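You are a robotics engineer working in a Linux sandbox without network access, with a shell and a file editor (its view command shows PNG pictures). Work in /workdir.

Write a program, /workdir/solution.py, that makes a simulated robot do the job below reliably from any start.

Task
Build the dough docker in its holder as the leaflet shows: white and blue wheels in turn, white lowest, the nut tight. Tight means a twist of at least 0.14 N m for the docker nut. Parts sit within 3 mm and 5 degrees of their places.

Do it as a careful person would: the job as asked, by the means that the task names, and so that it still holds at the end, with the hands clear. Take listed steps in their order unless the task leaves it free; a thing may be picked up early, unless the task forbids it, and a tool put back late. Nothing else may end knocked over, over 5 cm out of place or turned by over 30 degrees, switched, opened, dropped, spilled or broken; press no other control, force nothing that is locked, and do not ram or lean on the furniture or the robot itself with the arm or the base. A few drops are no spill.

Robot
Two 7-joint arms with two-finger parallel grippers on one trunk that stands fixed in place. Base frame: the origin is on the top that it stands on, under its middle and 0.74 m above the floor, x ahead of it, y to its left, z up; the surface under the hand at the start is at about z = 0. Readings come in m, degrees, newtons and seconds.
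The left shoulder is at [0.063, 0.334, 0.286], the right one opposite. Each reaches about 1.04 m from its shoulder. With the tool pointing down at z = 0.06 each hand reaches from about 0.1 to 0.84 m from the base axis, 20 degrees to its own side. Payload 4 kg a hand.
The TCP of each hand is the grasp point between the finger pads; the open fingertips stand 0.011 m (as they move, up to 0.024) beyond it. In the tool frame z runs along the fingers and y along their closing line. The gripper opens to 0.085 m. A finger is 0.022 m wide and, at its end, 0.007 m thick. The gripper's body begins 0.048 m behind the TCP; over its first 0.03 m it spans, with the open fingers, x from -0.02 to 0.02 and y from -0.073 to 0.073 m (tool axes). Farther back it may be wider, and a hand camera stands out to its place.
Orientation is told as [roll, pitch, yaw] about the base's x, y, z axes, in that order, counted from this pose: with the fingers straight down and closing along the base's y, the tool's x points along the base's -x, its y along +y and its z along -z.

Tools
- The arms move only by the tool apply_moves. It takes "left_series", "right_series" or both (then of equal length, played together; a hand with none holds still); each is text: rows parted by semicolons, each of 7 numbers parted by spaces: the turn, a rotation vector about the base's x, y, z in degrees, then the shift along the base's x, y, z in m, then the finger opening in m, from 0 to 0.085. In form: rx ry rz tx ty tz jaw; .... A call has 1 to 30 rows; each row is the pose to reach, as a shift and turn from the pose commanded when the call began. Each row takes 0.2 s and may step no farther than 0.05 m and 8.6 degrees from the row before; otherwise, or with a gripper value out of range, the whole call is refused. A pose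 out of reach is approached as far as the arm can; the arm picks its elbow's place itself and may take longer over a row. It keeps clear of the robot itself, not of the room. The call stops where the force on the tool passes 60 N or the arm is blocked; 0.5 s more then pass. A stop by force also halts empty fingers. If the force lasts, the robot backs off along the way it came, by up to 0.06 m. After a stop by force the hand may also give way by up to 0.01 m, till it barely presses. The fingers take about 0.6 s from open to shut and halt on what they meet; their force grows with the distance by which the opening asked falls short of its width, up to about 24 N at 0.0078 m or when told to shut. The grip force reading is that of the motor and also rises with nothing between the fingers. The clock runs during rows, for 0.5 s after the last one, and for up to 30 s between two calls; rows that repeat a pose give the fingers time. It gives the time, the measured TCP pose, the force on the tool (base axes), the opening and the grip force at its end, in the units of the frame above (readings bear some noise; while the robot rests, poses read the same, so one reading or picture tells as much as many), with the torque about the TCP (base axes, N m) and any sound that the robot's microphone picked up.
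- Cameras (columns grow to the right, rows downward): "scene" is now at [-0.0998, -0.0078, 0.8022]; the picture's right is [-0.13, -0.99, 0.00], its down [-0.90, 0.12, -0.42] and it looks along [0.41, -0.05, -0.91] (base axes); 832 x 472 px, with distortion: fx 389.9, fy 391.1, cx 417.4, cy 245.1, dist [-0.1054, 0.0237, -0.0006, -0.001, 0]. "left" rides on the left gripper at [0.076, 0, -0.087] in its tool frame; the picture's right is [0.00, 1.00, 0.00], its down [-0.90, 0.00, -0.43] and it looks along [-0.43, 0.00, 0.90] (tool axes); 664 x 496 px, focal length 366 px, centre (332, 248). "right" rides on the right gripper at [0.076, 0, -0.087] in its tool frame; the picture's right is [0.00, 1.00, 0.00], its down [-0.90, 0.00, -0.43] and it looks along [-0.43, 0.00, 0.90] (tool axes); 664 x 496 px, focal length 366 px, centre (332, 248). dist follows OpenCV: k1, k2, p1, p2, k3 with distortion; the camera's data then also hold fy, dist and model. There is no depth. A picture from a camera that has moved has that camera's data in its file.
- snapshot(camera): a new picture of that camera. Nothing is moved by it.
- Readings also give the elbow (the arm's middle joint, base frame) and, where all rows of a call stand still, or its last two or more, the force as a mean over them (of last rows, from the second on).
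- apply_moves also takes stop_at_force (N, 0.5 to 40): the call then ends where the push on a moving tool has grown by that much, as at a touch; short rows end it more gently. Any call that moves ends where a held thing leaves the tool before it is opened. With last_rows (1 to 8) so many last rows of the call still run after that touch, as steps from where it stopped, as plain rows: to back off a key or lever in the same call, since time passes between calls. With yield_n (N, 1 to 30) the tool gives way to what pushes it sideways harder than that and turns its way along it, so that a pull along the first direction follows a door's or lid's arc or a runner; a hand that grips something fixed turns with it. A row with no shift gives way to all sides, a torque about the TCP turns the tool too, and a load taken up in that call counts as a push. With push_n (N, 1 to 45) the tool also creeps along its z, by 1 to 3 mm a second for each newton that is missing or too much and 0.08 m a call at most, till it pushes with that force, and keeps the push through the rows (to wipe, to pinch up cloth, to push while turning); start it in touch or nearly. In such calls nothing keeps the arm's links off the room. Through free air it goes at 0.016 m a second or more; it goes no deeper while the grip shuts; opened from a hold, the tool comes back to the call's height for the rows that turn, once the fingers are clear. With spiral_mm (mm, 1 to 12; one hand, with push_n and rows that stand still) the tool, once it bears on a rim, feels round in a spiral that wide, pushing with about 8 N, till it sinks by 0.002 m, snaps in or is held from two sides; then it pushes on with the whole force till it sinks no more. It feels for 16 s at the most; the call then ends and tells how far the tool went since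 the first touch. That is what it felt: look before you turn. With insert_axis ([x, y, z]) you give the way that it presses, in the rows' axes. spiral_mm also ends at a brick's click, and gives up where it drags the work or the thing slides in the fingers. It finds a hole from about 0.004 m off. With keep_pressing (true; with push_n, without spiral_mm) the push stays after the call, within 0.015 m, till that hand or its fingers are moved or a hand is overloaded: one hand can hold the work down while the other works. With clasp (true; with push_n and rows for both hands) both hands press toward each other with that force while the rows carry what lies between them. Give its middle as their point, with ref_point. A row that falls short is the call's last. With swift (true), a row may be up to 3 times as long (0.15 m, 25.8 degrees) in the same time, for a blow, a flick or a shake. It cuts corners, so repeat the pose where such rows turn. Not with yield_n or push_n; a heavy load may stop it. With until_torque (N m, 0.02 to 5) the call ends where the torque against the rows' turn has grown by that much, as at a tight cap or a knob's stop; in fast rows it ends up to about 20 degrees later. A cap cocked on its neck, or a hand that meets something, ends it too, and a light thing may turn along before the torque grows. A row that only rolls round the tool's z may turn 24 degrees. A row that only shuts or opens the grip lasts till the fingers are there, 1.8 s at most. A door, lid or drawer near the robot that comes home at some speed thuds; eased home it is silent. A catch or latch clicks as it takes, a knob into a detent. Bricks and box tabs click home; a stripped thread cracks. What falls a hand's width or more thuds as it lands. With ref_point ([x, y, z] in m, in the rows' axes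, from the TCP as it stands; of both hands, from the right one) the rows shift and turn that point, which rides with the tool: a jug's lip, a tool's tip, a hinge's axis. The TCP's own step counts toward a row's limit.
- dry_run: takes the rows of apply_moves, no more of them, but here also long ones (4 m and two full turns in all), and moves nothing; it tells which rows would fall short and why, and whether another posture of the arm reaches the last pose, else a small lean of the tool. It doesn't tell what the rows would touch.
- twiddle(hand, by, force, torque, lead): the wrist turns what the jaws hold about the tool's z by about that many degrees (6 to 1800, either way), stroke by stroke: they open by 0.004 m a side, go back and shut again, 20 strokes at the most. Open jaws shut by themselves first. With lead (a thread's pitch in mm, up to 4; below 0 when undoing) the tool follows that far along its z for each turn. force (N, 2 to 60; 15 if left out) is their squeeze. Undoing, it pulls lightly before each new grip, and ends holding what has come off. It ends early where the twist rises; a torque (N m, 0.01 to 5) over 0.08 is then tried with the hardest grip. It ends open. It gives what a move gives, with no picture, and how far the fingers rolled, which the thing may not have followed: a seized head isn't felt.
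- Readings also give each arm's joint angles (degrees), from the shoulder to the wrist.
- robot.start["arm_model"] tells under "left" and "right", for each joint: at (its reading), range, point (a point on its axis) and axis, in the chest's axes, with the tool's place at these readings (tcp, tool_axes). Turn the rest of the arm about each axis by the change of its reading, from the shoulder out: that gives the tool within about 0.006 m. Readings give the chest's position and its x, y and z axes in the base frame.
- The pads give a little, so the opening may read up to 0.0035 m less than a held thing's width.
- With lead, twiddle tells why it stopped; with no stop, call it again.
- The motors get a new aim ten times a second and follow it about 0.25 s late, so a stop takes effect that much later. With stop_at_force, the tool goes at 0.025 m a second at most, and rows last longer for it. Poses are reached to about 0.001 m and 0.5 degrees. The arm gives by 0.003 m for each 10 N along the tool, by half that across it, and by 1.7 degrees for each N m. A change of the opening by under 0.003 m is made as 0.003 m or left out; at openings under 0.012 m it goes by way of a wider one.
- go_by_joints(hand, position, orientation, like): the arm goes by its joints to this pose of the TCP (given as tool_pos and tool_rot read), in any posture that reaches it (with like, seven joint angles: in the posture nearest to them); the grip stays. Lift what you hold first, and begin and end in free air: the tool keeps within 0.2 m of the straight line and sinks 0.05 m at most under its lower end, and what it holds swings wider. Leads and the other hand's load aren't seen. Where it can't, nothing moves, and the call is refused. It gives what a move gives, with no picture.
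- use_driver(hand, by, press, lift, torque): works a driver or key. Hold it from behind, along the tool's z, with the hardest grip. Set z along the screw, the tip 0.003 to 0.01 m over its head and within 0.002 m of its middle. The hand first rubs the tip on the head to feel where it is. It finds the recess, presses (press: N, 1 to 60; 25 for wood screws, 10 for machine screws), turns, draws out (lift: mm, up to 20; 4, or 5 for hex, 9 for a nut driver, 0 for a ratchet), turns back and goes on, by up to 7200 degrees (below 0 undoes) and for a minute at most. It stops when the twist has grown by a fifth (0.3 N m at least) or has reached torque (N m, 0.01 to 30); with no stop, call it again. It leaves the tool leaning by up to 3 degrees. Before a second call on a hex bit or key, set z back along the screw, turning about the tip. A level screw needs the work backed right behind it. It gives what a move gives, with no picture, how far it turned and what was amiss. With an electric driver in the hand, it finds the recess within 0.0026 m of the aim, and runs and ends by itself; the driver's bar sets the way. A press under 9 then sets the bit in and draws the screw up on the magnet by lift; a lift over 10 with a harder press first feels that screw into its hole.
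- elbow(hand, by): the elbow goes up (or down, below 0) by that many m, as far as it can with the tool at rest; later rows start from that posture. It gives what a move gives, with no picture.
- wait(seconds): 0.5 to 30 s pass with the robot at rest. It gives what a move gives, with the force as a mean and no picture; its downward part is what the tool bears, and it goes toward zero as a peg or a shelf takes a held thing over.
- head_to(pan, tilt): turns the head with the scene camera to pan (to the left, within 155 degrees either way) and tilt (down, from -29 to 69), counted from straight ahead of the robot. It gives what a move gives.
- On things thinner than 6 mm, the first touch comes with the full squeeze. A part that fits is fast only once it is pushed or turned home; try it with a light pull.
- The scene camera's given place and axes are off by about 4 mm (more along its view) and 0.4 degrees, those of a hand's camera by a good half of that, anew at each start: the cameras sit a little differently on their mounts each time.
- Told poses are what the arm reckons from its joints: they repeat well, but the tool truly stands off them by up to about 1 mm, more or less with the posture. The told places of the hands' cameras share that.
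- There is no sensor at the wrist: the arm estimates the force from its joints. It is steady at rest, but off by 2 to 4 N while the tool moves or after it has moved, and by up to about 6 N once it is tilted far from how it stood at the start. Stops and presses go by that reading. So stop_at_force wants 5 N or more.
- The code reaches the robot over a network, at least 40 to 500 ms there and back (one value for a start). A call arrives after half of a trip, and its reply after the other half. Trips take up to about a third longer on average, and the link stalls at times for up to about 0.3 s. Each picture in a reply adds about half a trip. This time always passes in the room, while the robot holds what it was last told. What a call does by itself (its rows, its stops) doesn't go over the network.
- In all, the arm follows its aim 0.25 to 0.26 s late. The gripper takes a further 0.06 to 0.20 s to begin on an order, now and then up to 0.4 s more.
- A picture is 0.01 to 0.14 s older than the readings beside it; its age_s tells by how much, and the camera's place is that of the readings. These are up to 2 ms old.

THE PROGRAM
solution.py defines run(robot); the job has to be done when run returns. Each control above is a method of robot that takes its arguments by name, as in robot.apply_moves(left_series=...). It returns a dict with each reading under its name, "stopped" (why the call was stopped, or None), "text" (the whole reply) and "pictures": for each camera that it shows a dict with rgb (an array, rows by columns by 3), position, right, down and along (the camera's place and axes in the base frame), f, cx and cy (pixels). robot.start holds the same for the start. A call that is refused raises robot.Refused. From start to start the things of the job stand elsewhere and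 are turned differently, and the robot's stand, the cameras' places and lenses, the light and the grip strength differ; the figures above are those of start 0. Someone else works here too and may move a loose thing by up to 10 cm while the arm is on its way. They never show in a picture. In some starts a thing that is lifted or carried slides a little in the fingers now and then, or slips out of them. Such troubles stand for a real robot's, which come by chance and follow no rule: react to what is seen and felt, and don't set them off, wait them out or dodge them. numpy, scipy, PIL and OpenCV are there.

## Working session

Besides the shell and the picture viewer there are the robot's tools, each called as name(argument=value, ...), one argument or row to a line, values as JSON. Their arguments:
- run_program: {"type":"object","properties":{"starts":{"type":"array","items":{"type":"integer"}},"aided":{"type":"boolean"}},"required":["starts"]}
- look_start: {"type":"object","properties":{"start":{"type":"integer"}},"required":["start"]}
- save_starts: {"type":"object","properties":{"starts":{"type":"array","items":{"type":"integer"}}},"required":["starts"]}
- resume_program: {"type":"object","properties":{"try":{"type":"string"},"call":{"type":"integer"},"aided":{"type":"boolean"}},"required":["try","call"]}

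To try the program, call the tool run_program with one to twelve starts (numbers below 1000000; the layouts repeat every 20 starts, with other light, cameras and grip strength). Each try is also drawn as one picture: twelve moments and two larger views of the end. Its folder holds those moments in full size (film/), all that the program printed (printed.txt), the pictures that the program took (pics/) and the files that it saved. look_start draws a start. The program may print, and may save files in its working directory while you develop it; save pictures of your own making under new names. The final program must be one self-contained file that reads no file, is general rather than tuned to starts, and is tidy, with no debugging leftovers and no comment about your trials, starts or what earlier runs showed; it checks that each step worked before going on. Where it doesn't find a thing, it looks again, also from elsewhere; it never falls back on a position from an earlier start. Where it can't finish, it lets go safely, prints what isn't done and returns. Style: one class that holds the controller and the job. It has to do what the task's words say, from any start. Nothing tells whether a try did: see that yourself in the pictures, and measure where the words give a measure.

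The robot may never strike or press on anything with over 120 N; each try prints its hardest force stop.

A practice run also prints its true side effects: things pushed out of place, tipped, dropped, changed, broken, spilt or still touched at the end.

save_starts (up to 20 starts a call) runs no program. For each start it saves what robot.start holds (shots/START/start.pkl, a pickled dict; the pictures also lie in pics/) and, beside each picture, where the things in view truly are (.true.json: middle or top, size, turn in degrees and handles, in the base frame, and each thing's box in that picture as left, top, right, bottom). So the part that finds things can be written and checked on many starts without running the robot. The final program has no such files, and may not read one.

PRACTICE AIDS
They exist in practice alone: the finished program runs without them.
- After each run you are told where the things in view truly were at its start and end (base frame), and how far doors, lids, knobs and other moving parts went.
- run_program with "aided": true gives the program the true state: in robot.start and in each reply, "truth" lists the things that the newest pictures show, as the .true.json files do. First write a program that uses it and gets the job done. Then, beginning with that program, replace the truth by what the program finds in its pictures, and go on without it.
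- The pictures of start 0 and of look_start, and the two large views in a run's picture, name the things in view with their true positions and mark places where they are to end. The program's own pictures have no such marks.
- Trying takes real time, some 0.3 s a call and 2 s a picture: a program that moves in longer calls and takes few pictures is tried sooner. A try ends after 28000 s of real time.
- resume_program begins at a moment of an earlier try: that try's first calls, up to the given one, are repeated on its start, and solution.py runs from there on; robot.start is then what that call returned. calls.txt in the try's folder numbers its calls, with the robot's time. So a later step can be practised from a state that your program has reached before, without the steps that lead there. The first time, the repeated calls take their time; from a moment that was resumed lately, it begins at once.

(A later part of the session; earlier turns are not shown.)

```bash
cd /workdir && ls && wc -l core.py && sed -n 1,420p core.py
```

```text
base_dev.py
core.py
core_v1.py
dev_base.py
dev_tail.py
ed.py
geo.py
kin_dev.py
lg.sh
mem.log
mos.py
odd.py
off.py
pics
runs
shots
solution.py
start0
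stats.py
t1.py
t10.py
t11.py
t12.py
t13.py
t2.py
t20.py
t20b.py
t21.py
t22.py
t23.py
t24.py
t25.py
t26.py
t3.py
t4.py
t5.py
t6.py
t7.py
t8.py
t9.py
tools_layout.py
x1.py
xdrop.py
xfull.py
1182 core.py
"""Builds the dough docker in its holder: end disc, six wheels with spacers, end disc, nut.

Lengths are in metres, angles in degrees and places in the base frame unless said otherwise.
"""
import cv2
import numpy as np
from scipy import ndimage
from scipy.optimize import least_squares, minimize
from scipy.spatial.transform import Rotation


class Item:
    """A record of named values."""

    def __init__(self, **values):
        vars(self).update(values)


# The kit. face: radius of the flat top; reach: radius over the pins; tone: its colour class.
PARTS = {
    "end disc": Item(face=0.0151, reach=0.015, height=0.008, pins=0, tone="yellow"),
    "white wheel": Item(face=0.0171, reach=0.028, height=0.010, pins=12, tone="grey"),
    "blue wheel": Item(face=0.0171, reach=0.028, height=0.010, pins=8, tone="blue"),
    "spacer": Item(face=0.0105, reach=0.0105, height=0.010, pins=0, tone="grey"),
    "nut": Item(face=0.013, reach=0.013, height=0.012, pins=0, tone="grey"),
}
STACK = ["end disc", "white wheel", "spacer", "blue wheel", "spacer", "white wheel", "spacer",
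         "blue wheel", "spacer", "white wheel", "spacer", "blue wheel", "end disc"]
BORE = 0.00495          # radius of the parts' holes at their chamfer
SHOULDER_Z = 0.038      # the stack begins here
TIP_Z = 0.179           # top of the axle
TIP_RIMS = [(0.0031, 0, 0), (0.00385, -0.002, -1), (0.0039, -0.0125, 1)]     # end face, taper, end of thread
NUT_TOP = 0.178         # top of the nut when it is home
PITCH = 0.00125
TIGHTEN = 0.22          # N m; 0.14 counts as tight
KIT_RADIUS = 0.47       # things farther from the axle than this belong to other kits

# Solids as (middle, half size, rounding about the upright), about the axle's foot.
HOLDER = [((0, -0.0695, 0.007), (0.035, 0.102, 0.007), 0),       # base plate
          ((0, -0.122, 0.053), (0.021, 0.045, 0.053), 0),        # cradle
          ((0, -0.138, 0.097), (0.013, 0.060, 0.013), 0),        # handle
          ((0, -0.045, 0.051), (0.004, 0.040, 0.051), 0),        # crank
          ((0, 0, 0.019), (0, 0, 0.019), 0.020),                 # socket
          ((0, 0, TIP_Z / 2), (0, 0, TIP_Z / 2), 0.005)]         # axle
# The head's mast as (backward lean, middle, half size, rounding), in the base frame.
MAST = [(0, (0, 0, 0.04), (0, 0, 0.04), 0.052),
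        (0, (-0.015, 0, 0.088), (0.088, 0.026, 0.014), 0),
        (13, (-0.09, 0, 0.40), (0.005, 0, 0.32), 0.024)]
LEAFLET = Item(width=0.42, length=0.306, lean=30)

HANDS = ("left", "right")
TOOL_DOWN = np.diag([-1.0, 1.0, -1.0])
UP = np.array([0.0, 0.0, 1.0])
UPPER_ARM, FOREARM, WRIST_TO_TCP = 0.4208, 0.3143, 0.3095
CAMERA = (0.076, 0, -0.087)      # the hand's camera, in the tool's axes
PARKED = (0, -25, 0, 84, 0, 65, 0)      # joint angles that keep an arm high above the other one's work
OPEN = 0.085
TRAVEL_Z = 0.235        # TCP height at which a held part clears the axle
HOVER = 0.045           # height over the grip from which a part is looked at
PALM = 0.042            # the axle's tip may come this far behind the TCP
# Ways to hold the fingers, as (tilt, offset of the part along the pads), the better groups first.
STANCES = [[(0, 0)],
           [(0, -0.004), (0, 0.004), (8, 0), (-8, 0), (8, 0.004), (-8, -0.004)],
           [(16, 0), (-16, 0), (16, 0.005), (-16, -0.005), (25, 0), (-25, 0)],
           [(35, 0), (-35, 0), (45, 0), (-45, 0)]]
# Where a hole is tried, about the seen tip: on it, then on two rings round it.
PECKS = [np.zeros(2)] * 2 + [radius * np.array([np.cos(angle), np.sin(angle)])
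                             for radius, count in ((0.0018, 6), (0.0036, 10))
                             for angle in np.arange(count) * 2 * np.pi / count]


class Stuck(Exception):
    """A step could not be done."""


class DockerBuilder:
    """The controller (arm model, clearance, motion, vision) and the job."""

    def __init__(self, robot):
        self.robot = robot
        self.state = robot.start
        self.arms = {hand: self.read_arm_model(hand) for hand in HANDS}
        self.aim = {hand: self.tool_pose(hand) for hand in HANDS}
        self.jaw = {hand: OPEN for hand in HANDS}
        self.held = {hand: None for hand in HANDS}
        self.mounts = {}        # camera -> correction of its told place
        self.holder = None      # x, y, yaw of the axle's foot
        self.leaflet = None     # x, y, yaw of the middle of its lower edge
        self.clutter = None     # distance field of walls and other people's things
        self.tip = None         # x, y of the axle's tip
        self.parts = []         # loose parts as last seen
        self.mishaps = []       # grips that failed
        self.placed = 0         # how many of STACK are on the axle

    # ------------------------------------------------------------------ geometry

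    @staticmethod
    def turn(axis, degrees):
        return Rotation.from_euler(axis, degrees, degrees=True).as_matrix()

    def attitude(self, yaw, tilt=0.0):
        """Tool axes for a yaw and a tilt about the fingers' closing line."""
        return self.turn("z", yaw) @ self.turn("y", tilt) @ TOOL_DOWN

    @staticmethod
    def circle(radius, count, z=0.0):
        angle = np.arange(count) * 2 * np.pi / count
        return np.stack([radius * np.cos(angle), radius * np.sin(angle), np.full(count, z)], -1)

    @staticmethod
    def grid(*axes):
        return np.stack(np.meshgrid(*axes, indexing="ij"), -1).astype(float)

    @staticmethod
    def placed_at(poses, points):
        """Points of a thing that stands on the table, for one or many (x, y, yaw)."""
        x, y, yaw = np.moveaxis(np.asarray(poses)[..., None, :], -1, 0)
        cos, sin = np.cos(np.radians(yaw)), np.sin(np.radians(yaw))
        u, v, w = np.asarray(points, float).T
        return np.stack([x + cos * u - sin * v, y + sin * u + cos * v, w + 0 * x], -1)

    @staticmethod
    def finger_reach(gap):
        """How far the fingertips stand beyond the TCP at this opening."""
        return np.sqrt(0.057 ** 2 - (gap / 2 - 0.005) ** 2) - 0.0325

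    def stack_top(self, count=None):
        count = self.placed if count is None else count
        return SHOULDER_Z + sum(PARTS[kind].height for kind in STACK[:count])

    # ------------------------------------------------------------------ arm model

    def read_arm_model(self, hand):
        model = self.state["arm_model"][hand]
        axes, origin = np.array(self.state["chest axes"]).T, np.array(self.state["chest position"])
        joint_axes = np.array(model["axis"]) @ axes.T
        points = np.array(model["point"]) @ axes.T + origin
        return Item(at=np.array(model["at"]), limits=np.array(model["range"]), points=points,
                    axes=joint_axes / np.linalg.norm(joint_axes, axis=1, keepdims=True),
                    tcp=axes @ model["tcp"] + origin, tool=axes @ np.array(model["tool_axes"]).T,
                    shoulder=np.r_[points[0, :2], points[1, 2]], sense=np.sign(joint_axes[0, 2]))

    def forward(self, hand, joints):
        """TCP, tool axes, joint points and joint axes for rows of joint angles."""
        arm = self.arms[hand]
        change = np.radians(np.atleast_2d(joints) - arm.at)
        rot, shift = np.tile(np.eye(3), (len(change), 1, 1)), 0.0
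        points, axes = [], []
        for i in range(7):
            points.append(rot @ arm.points[i] + shift)
            axes.append(rot @ arm.axes[i])
            rot = rot @ Rotation.from_rotvec(np.outer(change[:, i], arm.axes[i])).as_matrix()
            shift = points[-1] - rot @ arm.points[i]
        return rot @ arm.tcp + shift, rot @ arm.tool, np.stack(points, 1), np.stack(axes, 1)

    def inverse(self, hand, places, attitudes):
        """Elbow-up joint angles for rows of tool poses, and which of them can be reached."""
        arm = self.arms[hand]
        places = np.reshape(places, (-1, 3))
        attitudes = np.broadcast_to(attitudes, (len(places), 3, 3))
        x, y, z = (places - WRIST_TO_TCP * attitudes[:, :, 2] - arm.shoulder).T
        span, bearing = np.sqrt(x * x + y * y + z * z), np.arctan2(y, x)
        elbow = np.arccos(np.clip((span ** 2 - UPPER_ARM ** 2 - FOREARM ** 2)
                                  / (2 * UPPER_ARM * FOREARM), -1, 0.99))
        pitch = np.arctan2(np.hypot(x, y), z) - np.arctan2(FOREARM * np.sin(elbow),
                                                           UPPER_ARM + FOREARM * np.cos(elbow))
        outward = np.cos(bearing) * attitudes[:, 0, 2] + np.sin(bearing) * attitudes[:, 1, 2]
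        yaw = np.arctan2(-attitudes[:, 0, 1], attitudes[:, 1, 1])
        joints = np.degrees(np.stack(
            [arm.sense * bearing, pitch, 0 * x, elbow, 0 * x, np.pi - pitch - elbow - np.arcsin(outward),
             (arm.sense * (yaw - bearing)) % (2 * np.pi) - np.pi], 1))
        freedom = np.array([1, 1, 0.1, 1, 1, 1, 1])
        for _ in range(15):
            tcp, tool, points, axes = self.forward(hand, joints)
            error = np.c_[places - tcp, 0.3 * Rotation.from_matrix(attitudes @ tool.swapaxes(1, 2)).as_rotvec()]
            miss = np.linalg.norm(error, axis=1)
            if miss.max() < 1e-4:
                break
            jac = np.concatenate([np.cross(axes, tcp[:, None] - points), 0.3 * axes], 2).swapaxes(1, 2) * freedom
            step = freedom * (jac.swapaxes(1, 2) @ np.linalg.solve(
                jac @ jac.swapaxes(1, 2) + 2e-5 * np.eye(6), error[..., None]))[..., 0]
            joints += np.degrees(step * np.minimum(1, 0.3 / (np.abs(step).max(1, keepdims=True) + 1e-9)))
        slack = np.minimum(joints - arm.limits[:, 0], arm.limits[:, 1] - joints) - [5, 5, 5, 2, 5, 5, 6]
        return joints, (miss < 5e-4) & (slack.min(1) > 0) & (joints[:, 3] > 22) & (np.abs(joints[:, 4]) < 80)

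    def body(self, hand, joints, gap, load=None):
        """Balls (middles for each row of joint angles, radii) that cover arm, hand and load."""
        tip, balls = self.finger_reach(gap), []
        for side in (-1, 1):
            balls += [(x, side * (gap / 2 + 0.0035), tip - 0.0035, 0.004) for x in (-0.0075, 0, 0.0075)]
            balls += [(x, side * (gap / 2 + 0.0065), tip - back, 0.008)
                      for x in (-0.004, 0.004) for back in (0.013, 0.025, 0.038)]
            balls += [(x, side * y, z, 0.014) for x in (-0.006, 0.006) for y, z in
                      np.linspace((gap / 2 + 0.024, tip - 0.05), (0.052 + gap / 10, -0.07), 3)]
            balls += [(0, side * 0.018, -0.072, 0.028), (0.055, side * 0.025, -0.165, 0.032)]
        balls += [(0, 0, -back, 0.04 if back < 0.14 else 0.047) for back in np.arange(0.105, 0.29, 0.03)]
        balls += [(0.081, 0, -0.098, 0.023), (0.052, 0, -0.11, 0.02)]
        balls += [(-0.041, y, z, 0.016) for y in (-0.008, 0.008) for z in (-0.097, -0.117)]
        if load:
            rim = self.circle(PARTS[load.kind].reach - 0.005, 8) @ self.attitude(0, load.tilt) + load.middle
            balls += [(*point, 0.0055) for point in rim]
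        balls = np.array(balls)
        tcp, tool, points, _ = self.forward(hand, joints)
        links = [points[:, a] + share * (points[:, b] - points[:, a])
                 for a, b, shares in ((1, 3, (0.42, 0.56, 0.7, 0.85, 1)), (3, 5, (0.2, 0.4, 0.6, 0.8, 1)))
                 for share in shares]
        middles = np.concatenate([tcp[:, None] + balls[:, :3] @ tool.swapaxes(1, 2), np.stack(links, 1)], 1)
        return middles, np.r_[balls[:, 3], np.full(len(links), 0.056)]

    def standing_body(self, hand, joints=None):
        """The same for an arm at rest, with the root of its upper arm."""
        joints = self.joints(hand) if joints is None else joints
        middles, radii = self.body(hand, joints, self.gap(hand))
        shoulder, elbow = self.arms[hand].shoulder, self.forward(hand, joints)[2][0, 3]
        root = [shoulder + share * (elbow - shoulder) for share in (0, 0.14, 0.28)]
        return np.r_[middles[0], root], np.r_[radii, 0.058, 0.058, 0.058]

    # ------------------------------------------------------------------ clearance

    def solids(self):
        """The fixed things as (axes, middle, half size, rounding)."""
        solids = [(self.turn("y", -lean), *solid) for lean, *solid in MAST]
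        solids += [(np.eye(3), (*arm.shoulder[:2], 0.165), (0, 0, 0.165), 0.05) for arm in self.arms.values()]
        if self.holder is None:
            return solids + [(np.eye(3), (0.6, 0, 0.12), (0.4, 1, 0.12), 0)]
        shapes = list(HOLDER)
        if self.placed:
            shapes.append(((0, 0, self.stack_top() / 2), (0, 0, self.stack_top() / 2), 0.029))
        solids += [(self.turn("z", self.holder[2]), self.placed_at(self.holder, [middle])[0], half, rounding)
                   for middle, half, rounding in shapes]
        if self.leaflet is not None:
            axes = self.turn("z", self.leaflet[2]) @ self.turn("y", LEAFLET.lean)
            middle = np.r_[self.leaflet[:2], 0] + axes @ (0.03, 0, LEAFLET.length / 2)
            solids.append((axes, middle, (0.03, LEAFLET.width / 2, LEAFLET.length / 2), 0))
        return solids

    def distance(self, points, parts=()):
        """From these points to the nearest fixed thing, or to one of these loose parts."""
        solids = self.solids()
        for part in parts:
            solids.append((np.eye(3), (*part.xy, part.top / 2), (0, 0, part.top / 2), PARTS[part.kind].reach))
        distance = np.ones(points.shape[:-1])
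        for axes, middle, half, rounding in solids:
            x, y, z = np.moveaxis(np.maximum(np.abs((points - middle) @ axes) - half, 0), -1, 0)
            distance = np.minimum(distance, np.hypot(np.maximum(np.hypot(x, y) - rounding, 0), z))
        if self.clutter is not None:
            cells = np.moveaxis((points - self.clutter.origin) / self.clutter.cell, -1, 0)
            distance = np.minimum(distance, ndimage.map_coordinates(self.clutter.field, cells, order=1, mode="nearest"))
        return distance

    def clearance(self, hand, joints, gap, load=None, parts=(), planning=False):
        """The least distance between the arm and anything but the table, for rows of joint angles.

        In planning, the other arm is taken to be parked.
        """
        middles, radii = self.body(hand, joints, gap, load)
        distance = self.distance(middles, parts)
        other = self.other(hand)
        for middle, radius in zip(*self.standing_body(other, self.park_joints(other) if planning else None)):
            if radius > 0.03:
                distance = np.minimum(distance, np.linalg.norm(middles - middle, axis=-1) - radius - 0.008)
            elif radius > 0.013 and not planning:
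                distance = np.minimum(distance, np.linalg.norm(middles - middle, axis=-1) - radius - 0.03)
        return (distance - radii).min(1)

    # ------------------------------------------------------------------ readings and motion

    @staticmethod
    def other(hand):
        return HANDS[1 - HANDS.index(hand)]

    def tool_pose(self, hand):
        return np.array(self.state[hand + "_tool_pos"]), self.turn("xyz", self.state[hand + "_tool_rot"]) @ TOOL_DOWN

    def joints(self, hand):
        return np.array(self.state[hand + "_joint angles"])

    def gap(self, hand):
        return self.state[hand + "_finger_gap"]

    def call(self, control, **arguments):
        reply = getattr(self.robot, control)(**arguments)
        self.state = {**self.state, **reply}
        return reply

    def slide(self, hand, place=None, attitude=None, jaw=None, step=0.03, rest=0, **options):
        """Moves the tool along a straight line. Tells whether it got there without a stop."""
        start, start_attitude = self.aim[hand]
        place = start if place is None else np.array(place, float)
        attitude = start_attitude if attitude is None else attitude
        if jaw is not None:
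            self.jaw[hand] = float(np.clip(jaw, 0, OPEN))
        shift = place - start
        spin = Rotation.from_matrix(attitude @ start_attitude.T).as_rotvec(degrees=True)
        length = np.linalg.norm(shift)
        count = int(np.clip(np.ceil(max(length / step, np.linalg.norm(spin) / 6)), 1, 30 - rest))
        shares = np.r_[np.arange(1, count + 1) / count, np.ones(rest)]
        rows = "; ".join(" ".join(f"{value:.5f}" for value in (*spin * share, *shift * share, self.jaw[hand]))
                         for share in shares)
        stopped = self.call("apply_moves", **{hand + "_series": rows}, **options)["stopped"]
        reached = self.tool_pose(hand)[0]
        if stopped and length > 1e-4:
            place = start + shift * ((reached - start) @ shift) / length ** 2
        off = np.linalg.norm(reached - place)
        self.aim[hand] = (reached if stopped and off > 0.002 else place), attitude
        return not stopped and off < 0.004

    @staticmethod
    def drawn_back(place, attitude, z):
        """The place on the tool's own axis at this height."""
        along = attitude[..., 2]
        return place + along * np.asarray((z - place[..., 2]) / along[..., 2])[..., None]

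    def rise(self, hand):
        """Draws the tool back along its own axis to the height at which it can travel."""
        place, attitude = self.aim[hand]
        if place[2] < TRAVEL_Z - 0.002:
            self.slide(hand, self.drawn_back(place, attitude, TRAVEL_Z))

    def park_joints(self, hand):
        return np.array(PARKED, float)

    def route_slack(self, hand, route):
        """By how much a way through these joint angles is clearer than it should be."""
        path = np.concatenate([np.linspace(a, b, 30) for a, b in zip([self.joints(hand)] + route, route)])
        room = self.clearance(hand, path, self.gap(hand), self.held[hand])
        return room.min() - min(room[0], room[-1], 0.02) + 0.004

    def go(self, hand, goal):
        """Takes the arm to these joint angles, by a detour where the direct way isn't clear."""
        for _ in range(3):
            here = self.joints(hand)
            routes = [[goal]]
            for lift in ([0, -10, 0, 0, 0, 10, 0], [0, -20, 0, 0, 0, 20, 0], [0, -20, 0, 20, 0, 0, 0]):
                routes += [[here + share * (goal - here) + lift, goal] for share in (0.5, 0.15, 0.85)]
                routes.append([here + lift, goal + lift, goal])
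            routes += [[np.r_[self.park_joints(hand)[:6], wrist], goal] for wrist in (here[6], goal[6])]
            slacks = []
            while routes[len(slacks):] and max(slacks, default=-1) < 0:
                slacks.append(self.route_slack(hand, routes[len(slacks)]))
            if max(slacks) < -0.008:
                return False
            if all(self.go_straight(hand, stop) for stop in routes[np.argmax(slacks)]):
                return True
        return False

    def go_straight(self, hand, joints, pose=None):
        place, attitude = pose or (value[0] for value in self.forward(hand, joints)[:2])
        angles = Rotation.from_matrix(attitude @ TOOL_DOWN).as_euler("xyz", degrees=True)
        try:
            stopped = self.call("go_by_joints", hand=hand, position=place.tolist(), orientation=angles.tolist(),
                                like=joints.tolist())["stopped"]
        except self.robot.Refused:
            return False
        arrived = not stopped and np.linalg.norm(self.tool_pose(hand)[0] - place) < 0.003
        self.aim[hand] = (place, attitude) if arrived else self.tool_pose(hand)
        return arrived

    def travel(self, hand, place, attitude):
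        """Takes the hand to a pose in free air, with the other arm out of the way."""
        joints, reachable = self.inverse(hand, place, attitude)
        return bool(reachable[0]) and self.park(self.other(hand)) and self.go(hand, joints[0])

    def approach(self, hand, place, attitude, jaw=None):
        """Takes the hand to a pose: straight if that is near and clear, else over the top."""
        start, start_attitude = self.aim[hand]
        spin = Rotation.from_matrix(attitude @ start_attitude.T).as_rotvec()
        if np.linalg.norm(place - start) < 0.15 and np.linalg.norm(spin) < 0.8:
            shares = np.linspace(0, 1, 12)[:, None]
            joints, reachable = self.inverse(hand, start + shares * (place - start),
                                             Rotation.from_rotvec(shares * spin).as_matrix() @ start_attitude)
            room = self.clearance(hand, joints, max(self.jaw[hand], self.gap(hand)), self.held[hand], self.parts)
            if (reachable.all() and np.abs(np.diff(np.r_[[self.joints(hand)], joints], axis=0)).max() < 30
                    and room.min() > min(room[0], room[-1], 0.012) - 0.002):
                return self.slide(hand, place, attitude, jaw)
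        self.rise(hand)
        above = self.drawn_back(place, attitude, max(place[2], TRAVEL_Z))
        if not self.travel(hand, above, attitude):
            return False
        return self.slide(hand, place, attitude, jaw)

    def parked(self, hand):
        return np.abs(self.joints(hand) - self.park_joints(hand))[[0, 1, 3, 5]].max() < 8

    def park(self, hand):
        if self.parked(hand):
            return True
        self.rise(hand)
        goal = self.park_joints(hand)
        goal[6] = np.clip(self.joints(hand)[6], -90, 90)
        return self.go(hand, goal)

    def holds(self, hand):
        """Whether the fingers are still held apart by the part they took."""
        load = self.held[hand]
        if load is None:
            return False
        shape = PARTS[load.kind]
        return (-0.013 if shape.pins else -0.003) < self.gap(hand) - 2 * shape.reach < 0.003

    # ------------------------------------------------------------------ cameras

    def take(self, camera):
        return self.develop(camera, self.call("snapshot", camera=camera)["pictures"][camera])

    def develop(self, camera, shot):
        """A picture with its camera's data and its colours as they differ from the table's."""
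        rgb = shot["rgb"].astype(np.float32)
        logs = np.log(cv2.GaussianBlur(rgb, (0, 0), 0.8) + 4)
        red, blue, light = logs[..., 0] - logs[..., 1], logs[..., 2] - logs[..., 1], logs.mean(2)
        table = (red + blue < -0.2) & (np.abs(red + 0.1) < 0.2) & (np.abs(blue + 0.25) < 0.25) & (light > 4)
        if not table.any():
            table = light > 0
        for _ in range(3):
            red, blue = red - np.median(red[table]), blue - np.median(blue[table])
            table = np.hypot(red, blue) <= max(0.05, np.hypot(red, blue).min())
        light -= np.median(light[table])

        def ramp(value, zero, one):
            return np.clip((value - zero) / (one - zero), 0, 1).astype(np.float32)
```

```bash
cd /workdir && sed -n 420,810p core.py
```

```text
            return np.clip((value - zero) / (one - zero), 0, 1).astype(np.float32)

        dark = ramp(light, -0.75, -1.05)
        plain = ramp(np.abs(red - blue), 0.26, 0.18) * ramp(red + blue, 0.62, 0.48) * ramp(red, -0.13, -0.05)
        tones = {"table": ramp(np.hypot(red, blue), 0.11, 0.06) * (1 - dark),
                 "grey": np.maximum(ramp(red + blue, 0.06, 0.19), dark) * plain,
                 "yellow": ramp(-blue - red, 0.08, 0.25) * ramp(red, 0.12, 0.2),
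                 "blue": ramp(blue - red, 0.3, 0.6) * ramp(blue, 0.2, 0.35),
                 "warm": ramp(red, 0.2, 0.35) * ramp(-blue - red, 0.25, 0.08),
                 "red": ramp(red, 0.65, 0.85), "light": light.astype(np.float32)}
        return Item(camera=camera, tones=tones, edges=self.edges(rgb), size=rgb.shape[:2],
                    place=np.array(shot["position"]), axes=np.array([shot["right"], shot["down"], shot["along"]]).T,
                    focal=np.array([shot["f"], shot.get("fy", shot["f"])]), middle=np.array([shot["cx"], shot["cy"]]),
                    dist=shot.get("dist"), bodies=[self.standing_body(hand) for hand in HANDS])

    @staticmethod
    def edges(rgb):
        """Cosine and sine of twice each edge's direction; of length 1 on its crest, however faint it is."""
        soft = cv2.GaussianBlur(rgb, (0, 0), 0.7)
        mean = soft.mean(2, keepdims=True)
        soft = mean + 1.5 * (soft - mean)
        across, down = cv2.Scharr(soft, -1, 1, 0), cv2.Scharr(soft, -1, 0, 1)
        xx, xy, yy = (across * across).sum(2), (across * down).sum(2), (down * down).sum(2)
        crest = cv2.dilate(xx + yy, np.ones((3, 3))) + 5 * np.median(xx + yy) + 2000
        return np.dstack([xx - yy, 2 * xy]) / crest[..., None]

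    def camera_pose(self, picture, mount=None):
        mount = self.mounts.get(picture.camera, np.zeros(6)) if mount is None else mount
        return picture.place + picture.axes @ mount[:3], picture.axes @ Rotation.from_rotvec(mount[3:]).as_matrix()

    def project(self, picture, points, mount=None):
        place, axes = self.camera_pose(picture, mount)
        x, y, z = np.moveaxis((points - place) @ axes, -1, 0)
        z = np.maximum(z, np.maximum(np.hypot(x, y) / 2, 1e-4))
        x, y = x / z, y / z
        if picture.dist is not None:
            k1, k2, p1, p2, k3 = picture.dist
            r2 = x * x + y * y
            gain = 1 + r2 * (k1 + r2 * (k2 + r2 * k3))
            x, y = (x * gain + 2 * p1 * x * y + p2 * (r2 + 2 * x * x),
                    y * gain + p1 * (r2 + 2 * y * y) + 2 * p2 * x * y)
        return np.stack([x, y], -1) * picture.focal + picture.middle

    def sample(self, picture, layer, points, outside=0.0):
        """A layer of the picture where these points (rows by columns by 3) show in it."""
        pixels = self.project(picture, points).astype(np.float32)
        return cv2.remap(layer, pixels, None, cv2.INTER_LINEAR, borderValue=(outside,) * 3)

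    def hidden(self, picture, fixtures=True):
        """1 where the robot, the holder or the leaflet covers the picture."""
        corners = self.grid((-1, 1), (-1, 1), (-1, 1)).reshape(-1, 3)
        ball = np.r_[corners / np.sqrt(3), np.eye(3), -np.eye(3)] * 1.15
        place, axes = self.camera_pose(picture)
        hulls = [middle + (radius + 0.002) * ball for middles, radii in picture.bodies for middle, radius in zip(middles, radii)
                 if (middle - place) @ axes[:, 2] > radius + 0.01]
        solids = self.solids() if fixtures else self.solids()[:len(MAST) + len(HANDS)]
        for solid_axes, middle, half, rounding in solids:
            hull = (corners * half)[:, None] + self.circle(rounding + 0.002, 12)
            hull = middle + hull.reshape(-1, 3) @ solid_axes.T
            hull[:, 2] = np.clip(hull[:, 2], 0, place[2] - 0.1)
            if ((hull - place) @ axes[:, 2]).max() > 0.05:
                hulls.append(hull)
        mask = np.zeros(picture.size, np.uint8)
        for hull in hulls:
            cv2.fillConvexPoly(mask, cv2.convexHull(np.round(self.project(picture, hull)).astype(np.int32)), 1)
        return mask.astype(np.float32)

    # ------------------------------------------------------------------ finding the fixed things

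    def match(self, picture, template, poses):
        """The (x, y, yaw) at or near these poses where (layer, points, weight) fit best, and the fit."""
        def fit(candidates):
            return sum(weight * self.sample(picture, layer, self.placed_at(candidates, points)).mean(1)
                       for layer, points, weight in template)

        poses = poses.reshape(-1, 3)
        best = poses[np.argmax(np.concatenate([fit(chunk) for chunk in np.array_split(poses, len(poses) // 8000 + 1)]))]
        for size in (1, 0.5, 0.25, 0.1):
            steps = np.arange(-4, 5) * size
            poses = best + self.grid(steps * 0.004, steps * 0.004, steps * 1.5).reshape(-1, 3)
            fits = fit(poses)
            best = poses[np.argmax(fits)]
        return best, fits.max()

    def find_fixtures(self, picture):
        """Finds the holder by its wooden plate and red handle, and the leaflet behind it."""
        def rim(grow, z):
            ys, xs = np.linspace(-0.165, 0.026, 12), np.linspace(-0.03, 0.03, 5)
            return ([(-0.035 - grow, y, 0 if grow > 0 else z) for y in ys]
                    + [(0.035 + grow, y, 0.014) for y in ys[-3:]]
                    + [(x, y, z) for x in xs for y in (0.0325 + grow, -0.1715 - grow)])

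        def blurred(tone, sigma):
            return cv2.GaussianBlur(picture.tones[tone], (0, 0), sigma)

        handle = [(0, y, 0.1) for y in np.linspace(-0.19, -0.087, 8)]
        warm, red, table = blurred("warm", 1), blurred("red", 1), blurred("table", 1)
        rough = [(warm, rim(-0.012, 0.014)[::2], 1), (warm, rim(0.014, 0.014)[::2], -1), (red, handle, 1)]
        start = self.holder if self.holder is not None else self.match(picture, rough, self.grid(
            np.arange(0.15, 0.65, 0.012), np.arange(-0.5, 0.5, 0.012), np.arange(-180, 180, 10)))[0]
        holder, fit = self.match(picture, [(warm, rim(-0.003, 0.007), 1), (warm, rim(0.003, 0.007), -1),
                                           (red, handle, 0.5)], start)
        if fit < 0.8:
            return False
        self.holder = holder

        def border(grow):
            half, lean = LEAFLET.width / 2, self.turn("y", LEAFLET.lean)
            lower = [(-grow, y, 0) for y in np.linspace(0.01 - half, half - 0.01, 20)]
            return lower + [lean @ (0, side * (half + grow), z) for side in (-1, 1) for z in np.linspace(0.01, 0.12, 6)]

        start = self.match(picture, [(table, border(0.012), 1), (table, border(-0.012), -1)], holder + self.grid(
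            np.arange(0.03, 0.3, 0.01), np.arange(-0.3, 0.2, 0.01), np.arange(-30, 31, 3) - holder[2]))[0]
        leaflet, fit = self.match(picture, [(table, border(0.004), 1), (table, border(-0.004), -1)], start)
        self.leaflet = leaflet if fit > 0.3 else None
        return True

    def map_clutter(self, picture, parts):
        """Takes whatever else stands on the table as tall as its outline in the picture allows."""
        cell, origin = 0.01, np.array([-0.1, -0.95, 0.0])
        floor = origin + cell * self.grid(np.arange(100), np.arange(190), [0])[:, :, 0]
        hidden = cv2.dilate(self.hidden(picture), np.ones((11, 11)))
        table = cv2.blur(picture.tones["table"], (3, 3))
        unseen = self.sample(picture, hidden, floor, 1) > 0.1
        taken = (self.sample(picture, table, floor) < 0.5) & ~unseen & (floor[..., 0] > 0.02)
        for part in parts:
            taken &= np.linalg.norm(floor[..., :2] - part.xy, axis=-1) > PARTS[part.kind].reach + 0.016
        labels, count = ndimage.label(taken)
        area = ndimage.sum(taken, labels, np.arange(count + 1))[labels]
        taken &= (area > 70) | (np.linalg.norm(floor[..., :2] - self.holder[:2], axis=-1) > KIT_RADIUS - 0.1)
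        distance, nearest = ndimage.distance_transform_edt(unseen, return_indices=True)
        behind_walls = (area > 400)[tuple(nearest)] & (distance < 15)
        layers = [taken | behind_walls]
        for z in np.arange(1, 45) * cell:
            layers.append(layers[-1] & (self.sample(picture, table, floor + z * UP) < 0.5))
        field = ndimage.distance_transform_edt(~np.stack(layers, -1), sampling=cell) - cell / 2
        self.clutter = Item(origin=origin, cell=cell, field=field, taken=layers[0], unseen=unseen)

    # ------------------------------------------------------------------ finding the parts

    def fit_ring(self, picture, rims, guess, window, level=np.eye(3), depth=0.0):
        """Where the rims line up best with the picture's edges, and how well (0 to 1).

        A rim is (radius, height, side): all of it counts at side 0, its near half at 1, its far half at -1.
        They lie in the x, y plane of level and are sought within window of guess in that plane, and
        within depth along the line of sight.
        """
        eye = self.camera_pose(picture)[0] - guess
        pixel = np.linalg.norm(eye) / picture.focal[0]
        toward = (level.T @ eye) / np.linalg.norm((level.T @ eye)[:2])
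        points, ways = [], []
        for radius, height, side in rims:
            way = self.circle(1, int(np.clip(radius * 5000, 32, 64)))
            way = way[side * (way @ toward) >= 0.2 * abs(side)]
            points.append((way * radius + height * UP) @ level.T)
            ways.append(np.cross(UP, way) @ level.T)
        points = guess + np.concatenate(points)
        along = self.project(picture, points + 1e-4 * np.concatenate(ways)) - self.project(picture, points)
        angle = 2 * np.arctan2(along[:, 0], -along[:, 1])
        wanted = np.stack([np.cos(angle), np.sin(angle)], -1) / len(angle)
        moves = np.array([level[:, 0], level[:, 1], eye / np.linalg.norm(eye)])

        def agreement(shifts):
            return (self.sample(picture, picture.edges, (shifts @ moves)[:, None] + points) * wanted).sum((1, 2))

        steps = [np.arange(-count, count + 1) * pixel for count in np.ceil(np.broadcast_to(window, 2) / pixel)]
        shifts = self.grid(*steps, np.arange(-depth, depth + 1e-6, 0.002)).reshape(-1, 3)
        best = shifts[np.argmax(agreement(shifts))]
        for size in (0.3, 0.1):
            steps = np.arange(-3, 4) * size * pixel
            shifts = best + self.grid(steps, steps, steps * 5 if depth else [0]).reshape(-1, 3)
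            fits = agreement(shifts)
            best = shifts[np.argmax(fits)]
        return guess + best @ moves, fits.max()

    @staticmethod
    def rims(kind):
        shape = PARTS[kind]
        rims = [(shape.face, 0, 0), (BORE, 0, 0)]
        return rims if shape.pins else rims + [(shape.face, -shape.height, 1)]

    def pin_angle(self, picture, kind, xy):
        shape = PARTS[kind]
        rings = np.array([self.circle(radius, 96) for radius in (0.021, 0.023, 0.025)]) + (*xy, shape.height / 2)
        wave = np.fft.fft(self.sample(picture, picture.tones[shape.tone], rings).sum(0))[shape.pins]
        return -np.degrees(np.angle(wave)) / shape.pins

    def detect(self, picture):
        """The parts that lie flat in the picture, and a test whether a place on the table shows in it."""
        close = picture.camera != "scene"
        place = self.camera_pose(picture)[0]
        cell, span = (0.00125, min(0.4, 1.4 * place[2] + 0.04)) if close else (0.002, 0.7)
        steps = np.arange(-span, span, cell)
        plane = self.grid(steps + (place[0] if close else 0.4), steps + place[1], [0.01])[:, :, 0]
        hidden = self.hidden(picture)
        shown = 1 - self.sample(picture, hidden, plane, 1)
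        shown[np.linalg.norm(plane - place, axis=-1) > 1.7 * place[2]] = 0
        radius = np.linalg.norm(self.grid(*[np.arange(-30, 31) * cell] * 2), axis=-1)

        def ring_mean(layer, inner, outer):
            ring = ((radius >= inner) & (radius <= outer)).astype(np.float32)
            share = cv2.filter2D(shown, -1, ring / ring.sum())
            return cv2.filter2D(layer * shown, -1, ring / ring.sum()) / np.maximum(share, 0.05), share

        tones = {tone: self.sample(picture, picture.tones[tone], plane)
                 for tone in ("table", "grey", "yellow", "blue", "light")}
        candidates = []
        for kind, shape in PARTS.items():
            face, face_shown = ring_mean(tones[shape.tone], 0.0055, shape.face - 0.0005)
            around, around_shown = ring_mean(tones[shape.tone], shape.reach + 0.0015, shape.reach + 0.006)
            table = ring_mean(tones["table"], shape.reach + 0.004, shape.reach + 0.009)[0]
            score = (face - around) * (face_shown > 0.6) * (around_shown > 0.4) * (table > 0.35)
            if shape.pins:
                score *= 1.2 * np.clip(ring_mean(tones[shape.tone], 0.019, 0.025)[0] / 0.2, 0, 1)
            elif shape.tone == "grey" and not close:
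                dark = ring_mean(tones["light"], 0.004, 0.009)[0] - ring_mean(tones["light"], 0.02, 0.03)[0] < -0.55
                score *= np.where(dark == (kind == "spacer"), 1.2, 0.7)
            for index in np.argwhere((score == cv2.dilate(score, np.ones((9, 9)))) & (score > 0.45)):
                # The colour patch is the outline of the whole part, so its middle lies at half height.
                point = place + (plane[tuple(index)] - place) * (place[2] - shape.height / 2) / (place[2] - 0.01)
                point[2] = shape.height
                point, contrast = self.fit_ring(picture, self.rims(kind), point, 0.005) if close else (point, 0.5)
                rim = self.project(picture, point + self.circle(shape.face, 8))
                if contrast > 0.3 and (rim > 0).all() and (rim < picture.size[::-1]).all():
                    candidates.append(Item(kind=kind, xy=point[:2], top=shape.height, contrast=contrast,
                                           score=score[tuple(index)] + 3 * contrast,
                                           range=np.linalg.norm(point - place)))
        found = []
        for part in sorted(candidates, key=lambda part: -part.score):
            if all(np.linalg.norm(part.xy - better.xy) > 0.9 * (PARTS[part.kind].face + PARTS[better.kind].reach)
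                   for better in found):
                found.append(part)
        for part in found:
            part.angle = self.pin_angle(picture, part.kind, part.xy) if PARTS[part.kind].pins else 0.0
            margin = 0.005 + 4 * part.range / picture.focal[0]
            ring = self.circle(PARTS[part.kind].reach + margin, 48) + (*part.xy, 0.003)
            table = self.sample(picture, picture.tones["table"], ring[None])[0]
            bare = table + self.sample(picture, hidden, ring[None], 1)[0]
            for other in found:
                bare[np.linalg.norm(ring[:, :2] - other.xy, axis=1) < PARTS[other.kind].reach + 0.95 * margin] = 1
            part.alone = ndimage.uniform_filter1d(bare, 3, mode="wrap").min() > 0.3 and table.mean() > 0.45
        plain = cv2.erode(shown, (radius < 0.02).astype(np.uint8), borderValue=0)

        def shows(xy):
            index = np.round((xy - plane[0, 0, :2]) / cell).astype(int)
            return bool((index >= 0).all() and (index < len(steps)).all() and plain[tuple(index)] > 0.9)

        return found, shows

    def fit_pose(self, pictures, kind, xy):
        """The middle and the axis of a part that lies anyhow near xy, from several pictures, and their fit."""
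        shape = PARTS[kind]
        cos, sin, _ = self.circle(1, 20).T[..., None]

        def agreement(poses, layers):
            total = 0
            for picture, edges, tone in layers:
                eye = self.camera_pose(picture)[0] - (*xy, 0.015)
                middle, axis = poses[:, None, :3], poses[:, None, 3:] * np.sign(poses[:, 3:] @ eye)[:, None, None]
                across = np.cross(axis, eye)
                across /= np.linalg.norm(across, axis=-1, keepdims=True)
                toward, half = np.cross(across, axis), axis * shape.height / 2
                ring, way = cos * across + sin * toward, cos * toward - sin * across
                rims = [(middle + half + shape.face * ring, way), (middle + half + BORE * ring[:, ::2], way[:, ::2])]
                if not shape.pins:
                    rims.append((middle - half + shape.face * ring[:, 1:10], way[:, 1:10]))
                points, ways = (np.concatenate(values, 1) for values in zip(*rims))
                along = self.project(picture, points + 1e-4 * ways) - self.project(picture, points)
                angle = 2 * np.arctan2(along[..., 0], -along[..., 1])
                found = self.sample(picture, edges, points)
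                total += (found[..., 0] * np.cos(angle) + found[..., 1] * np.sin(angle)).mean(1)
                inside = self.sample(picture, tone, middle + (shape.face - 0.002) * ring).mean(1)
                outside = self.sample(picture, tone, middle + (shape.reach + 0.004) * ring).mean(1)
                total += 0.5 * (inside - 1) - 0.2 * outside
                if shape.pins:
                    total += 0.4 * np.minimum(self.sample(picture, tone, middle + 0.022 * ring).mean(1) - 0.4, 0)
            return total / len(layers)

        sharp = [(picture, picture.edges, picture.tones[shape.tone]) for picture in pictures]
        soft = [(picture, 2 * cv2.GaussianBlur(edges, (0, 0), 1.5), tone) for picture, edges, tone in sharp]
        steps = np.arange(-0.024, 0.0241, 0.002)
        middles = self.grid(steps + xy[0], steps + xy[1], np.arange(0.004, 0.045, 0.003)).reshape(-1, 3)
        ball = 0.7 * shape.height / 2 * np.r_[np.eye(3), -np.eye(3)]
        cover = sum(self.sample(picture, tone, middles[:, None] + ball).mean(1) for picture, _, tone in sharp)
        middles = middles[cover >= 0.6 * cover.max()]
        rng = np.random.default_rng(0)
        poses = np.c_[rng.choice(middles, 30000), rng.normal(size=(30000, 3))]
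        for size in (1, 1, 0.7, 0.5, 0.5, 0.3, 0.2, 0.1):
            poses[:, 3:] /= np.linalg.norm(poses[:, 3:], axis=1, keepdims=True)
            fits = np.concatenate([agreement(chunk, soft if size > 0.5 else sharp) for chunk in np.array_split(poses, 10)])
            best = poses[np.argsort(-fits)[:int(300 * size)]]
            poses = np.repeat(best, 30, 0)
            poses = np.r_[best, poses + size * rng.normal(size=poses.shape) * np.repeat([0.0015, 0.12], 3)]
        return best[0, :3], best[0, 3:] * np.sign(best[0, 5]), fits.max()

    def ours(self, part):
        """Whether this is a part of the kit: not among the other things that stood on the table."""
        distance = np.linalg.norm(part.xy - self.holder[:2])
        row, column = np.round((part.xy - self.clutter.origin[:2]) / self.clutter.cell).astype(int)
        patch = np.s_[max(row - 1, 0):max(row + 2, 0), max(column - 1, 0):max(column + 2, 0)]
        if self.clutter.taken[patch].size < 9 or self.clutter.taken[patch].any():
            return False
        return distance < KIT_RADIUS - 0.1 or part.alone and (distance < KIT_RADIUS or not self.clutter.unseen[patch].any())

    def note(self, picture):
        """Brings the list of loose parts up to date with this picture; gives its test of what it shows."""
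        found, shows = self.detect(picture)
        seen = []
        for new in filter(self.ours, found):
            near = [old for old in self.parts if np.linalg.norm(old.xy - new.xy) < 0.017 and old not in seen]
            old = min(near, key=lambda old: np.linalg.norm(old.xy - new.xy), default=None)
            if old is None:
                self.parts.append(new)
            elif new.range < 1.3 * old.range or np.linalg.norm(old.xy - new.xy) > 0.002 + 0.012 * new.range:
                vars(old).update(vars(new))
            seen.append(old or new)
        self.parts = [part for part in self.parts if part in seen or not shows(part.xy)]
        return shows

    def find_tip(self, picture, guess, window):
        """The x, y of the axle's tip, or None."""
        point, contrast = self.fit_ring(picture, TIP_RIMS, np.r_[guess, TIP_Z], window)
        return point[:2] if contrast > 0.25 else None

    # ------------------------------------------------------------------ looking round

    def survey(self):
        """Finds the holder, the leaflet, the other things on the table and the parts."""
        for hand in sorted(HANDS, key=lambda hand: -self.route_slack(hand, [self.park_joints(hand)])) * 2:
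            self.park(hand)
        for pan, tilt in ((0, 62), (20, 55), (-20, 55), (0, 45)):
            self.call("head_to", pan=pan, tilt=tilt)
            self.overview = self.take("scene")
            if self.map_table():
                self.note(self.overview)
                return
        raise Stuck("the holder was not found")

    def map_table(self):
        if not self.find_fixtures(self.overview):
            return False
        self.map_clutter(self.overview, [part for part in self.detect(self.overview)[0]
                                         if part.alone and np.linalg.norm(part.xy - self.holder[:2]) < KIT_RADIUS])
        return True

    def sighting(self, picture, xy, z):
        point = np.r_[xy, z]
        return Item(picture=picture, point=point, pixel=self.project(picture, point))

    def adjust(self, camera, sightings, known=()):
        """Corrects a camera's told place so that its sightings agree with each other and with known points."""
        marks, indices = list(known), []
        for sighting in sightings:
            near = [i for i, mark in enumerate(marks) if np.linalg.norm(mark - sighting.point) < 0.018]
            indices.append(near[0] if near else len(marks))
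            marks += [] if near else [sighting.point]
        marks = np.array(marks)
        spread = np.repeat([0.004, np.radians(0.4)] if camera == "scene" else [0.0025, np.radians(0.25)], 3)
        firmness = np.repeat(np.where(np.arange(len(marks)) < len(known), 2, 0.02), 2)

        def misfit(values):
            points = marks + 0.001 * np.c_[values[6:].reshape(-1, 2), np.zeros(len(marks))]
            pixels = [self.project(sighting.picture, points[index], values[:6] * spread) - sighting.pixel
                      for sighting, index in zip(sightings, indices)]
            return np.r_[np.ravel(pixels) / 0.3, values[:6] / 2, values[6:] * firmness]

        values = np.zeros(6 + 2 * len(marks))
        for loss in ("soft_l1", "cauchy"):
            values = least_squares(misfit, values, loss=loss, max_nfev=40).x
        self.mounts[camera] = values[:6] * spread

    def look_pose(self, yaw=180, back=0.04, aside=0.0, tilt=0.0):
        """A pose beside and above the axle's tip, which shows the tip in front of the fingers."""
        shift = self.attitude(yaw) @ (-back, aside, 0)
        return np.r_[self.holder[:2], TRAVEL_Z] + shift, self.attitude(yaw, tilt)

    def calibrate(self, hand):
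        """Looks at the table and the axle from several sides to learn how the hand's camera truly sits."""
        pictures, sightings = [], []
        for yaw in (110, 180, 250):
            for back, aside in ((0.01, -0.04), (0.05, 0.04)):
                if self.approach(hand, *self.look_pose(yaw, back, aside), OPEN):
                    pictures.append(self.take(hand))
                    sightings += [self.sighting(pictures[-1], part.xy, part.top)
                                  for part in self.detect(pictures[-1])[0] if part.alone and part.contrast > 0.4]
        if len(pictures) < 3:
            raise Stuck(f"the {hand} hand does not get to the axle")
        if sightings:
            self.adjust(hand, sightings)
        for picture in pictures:
            self.note(picture)
```

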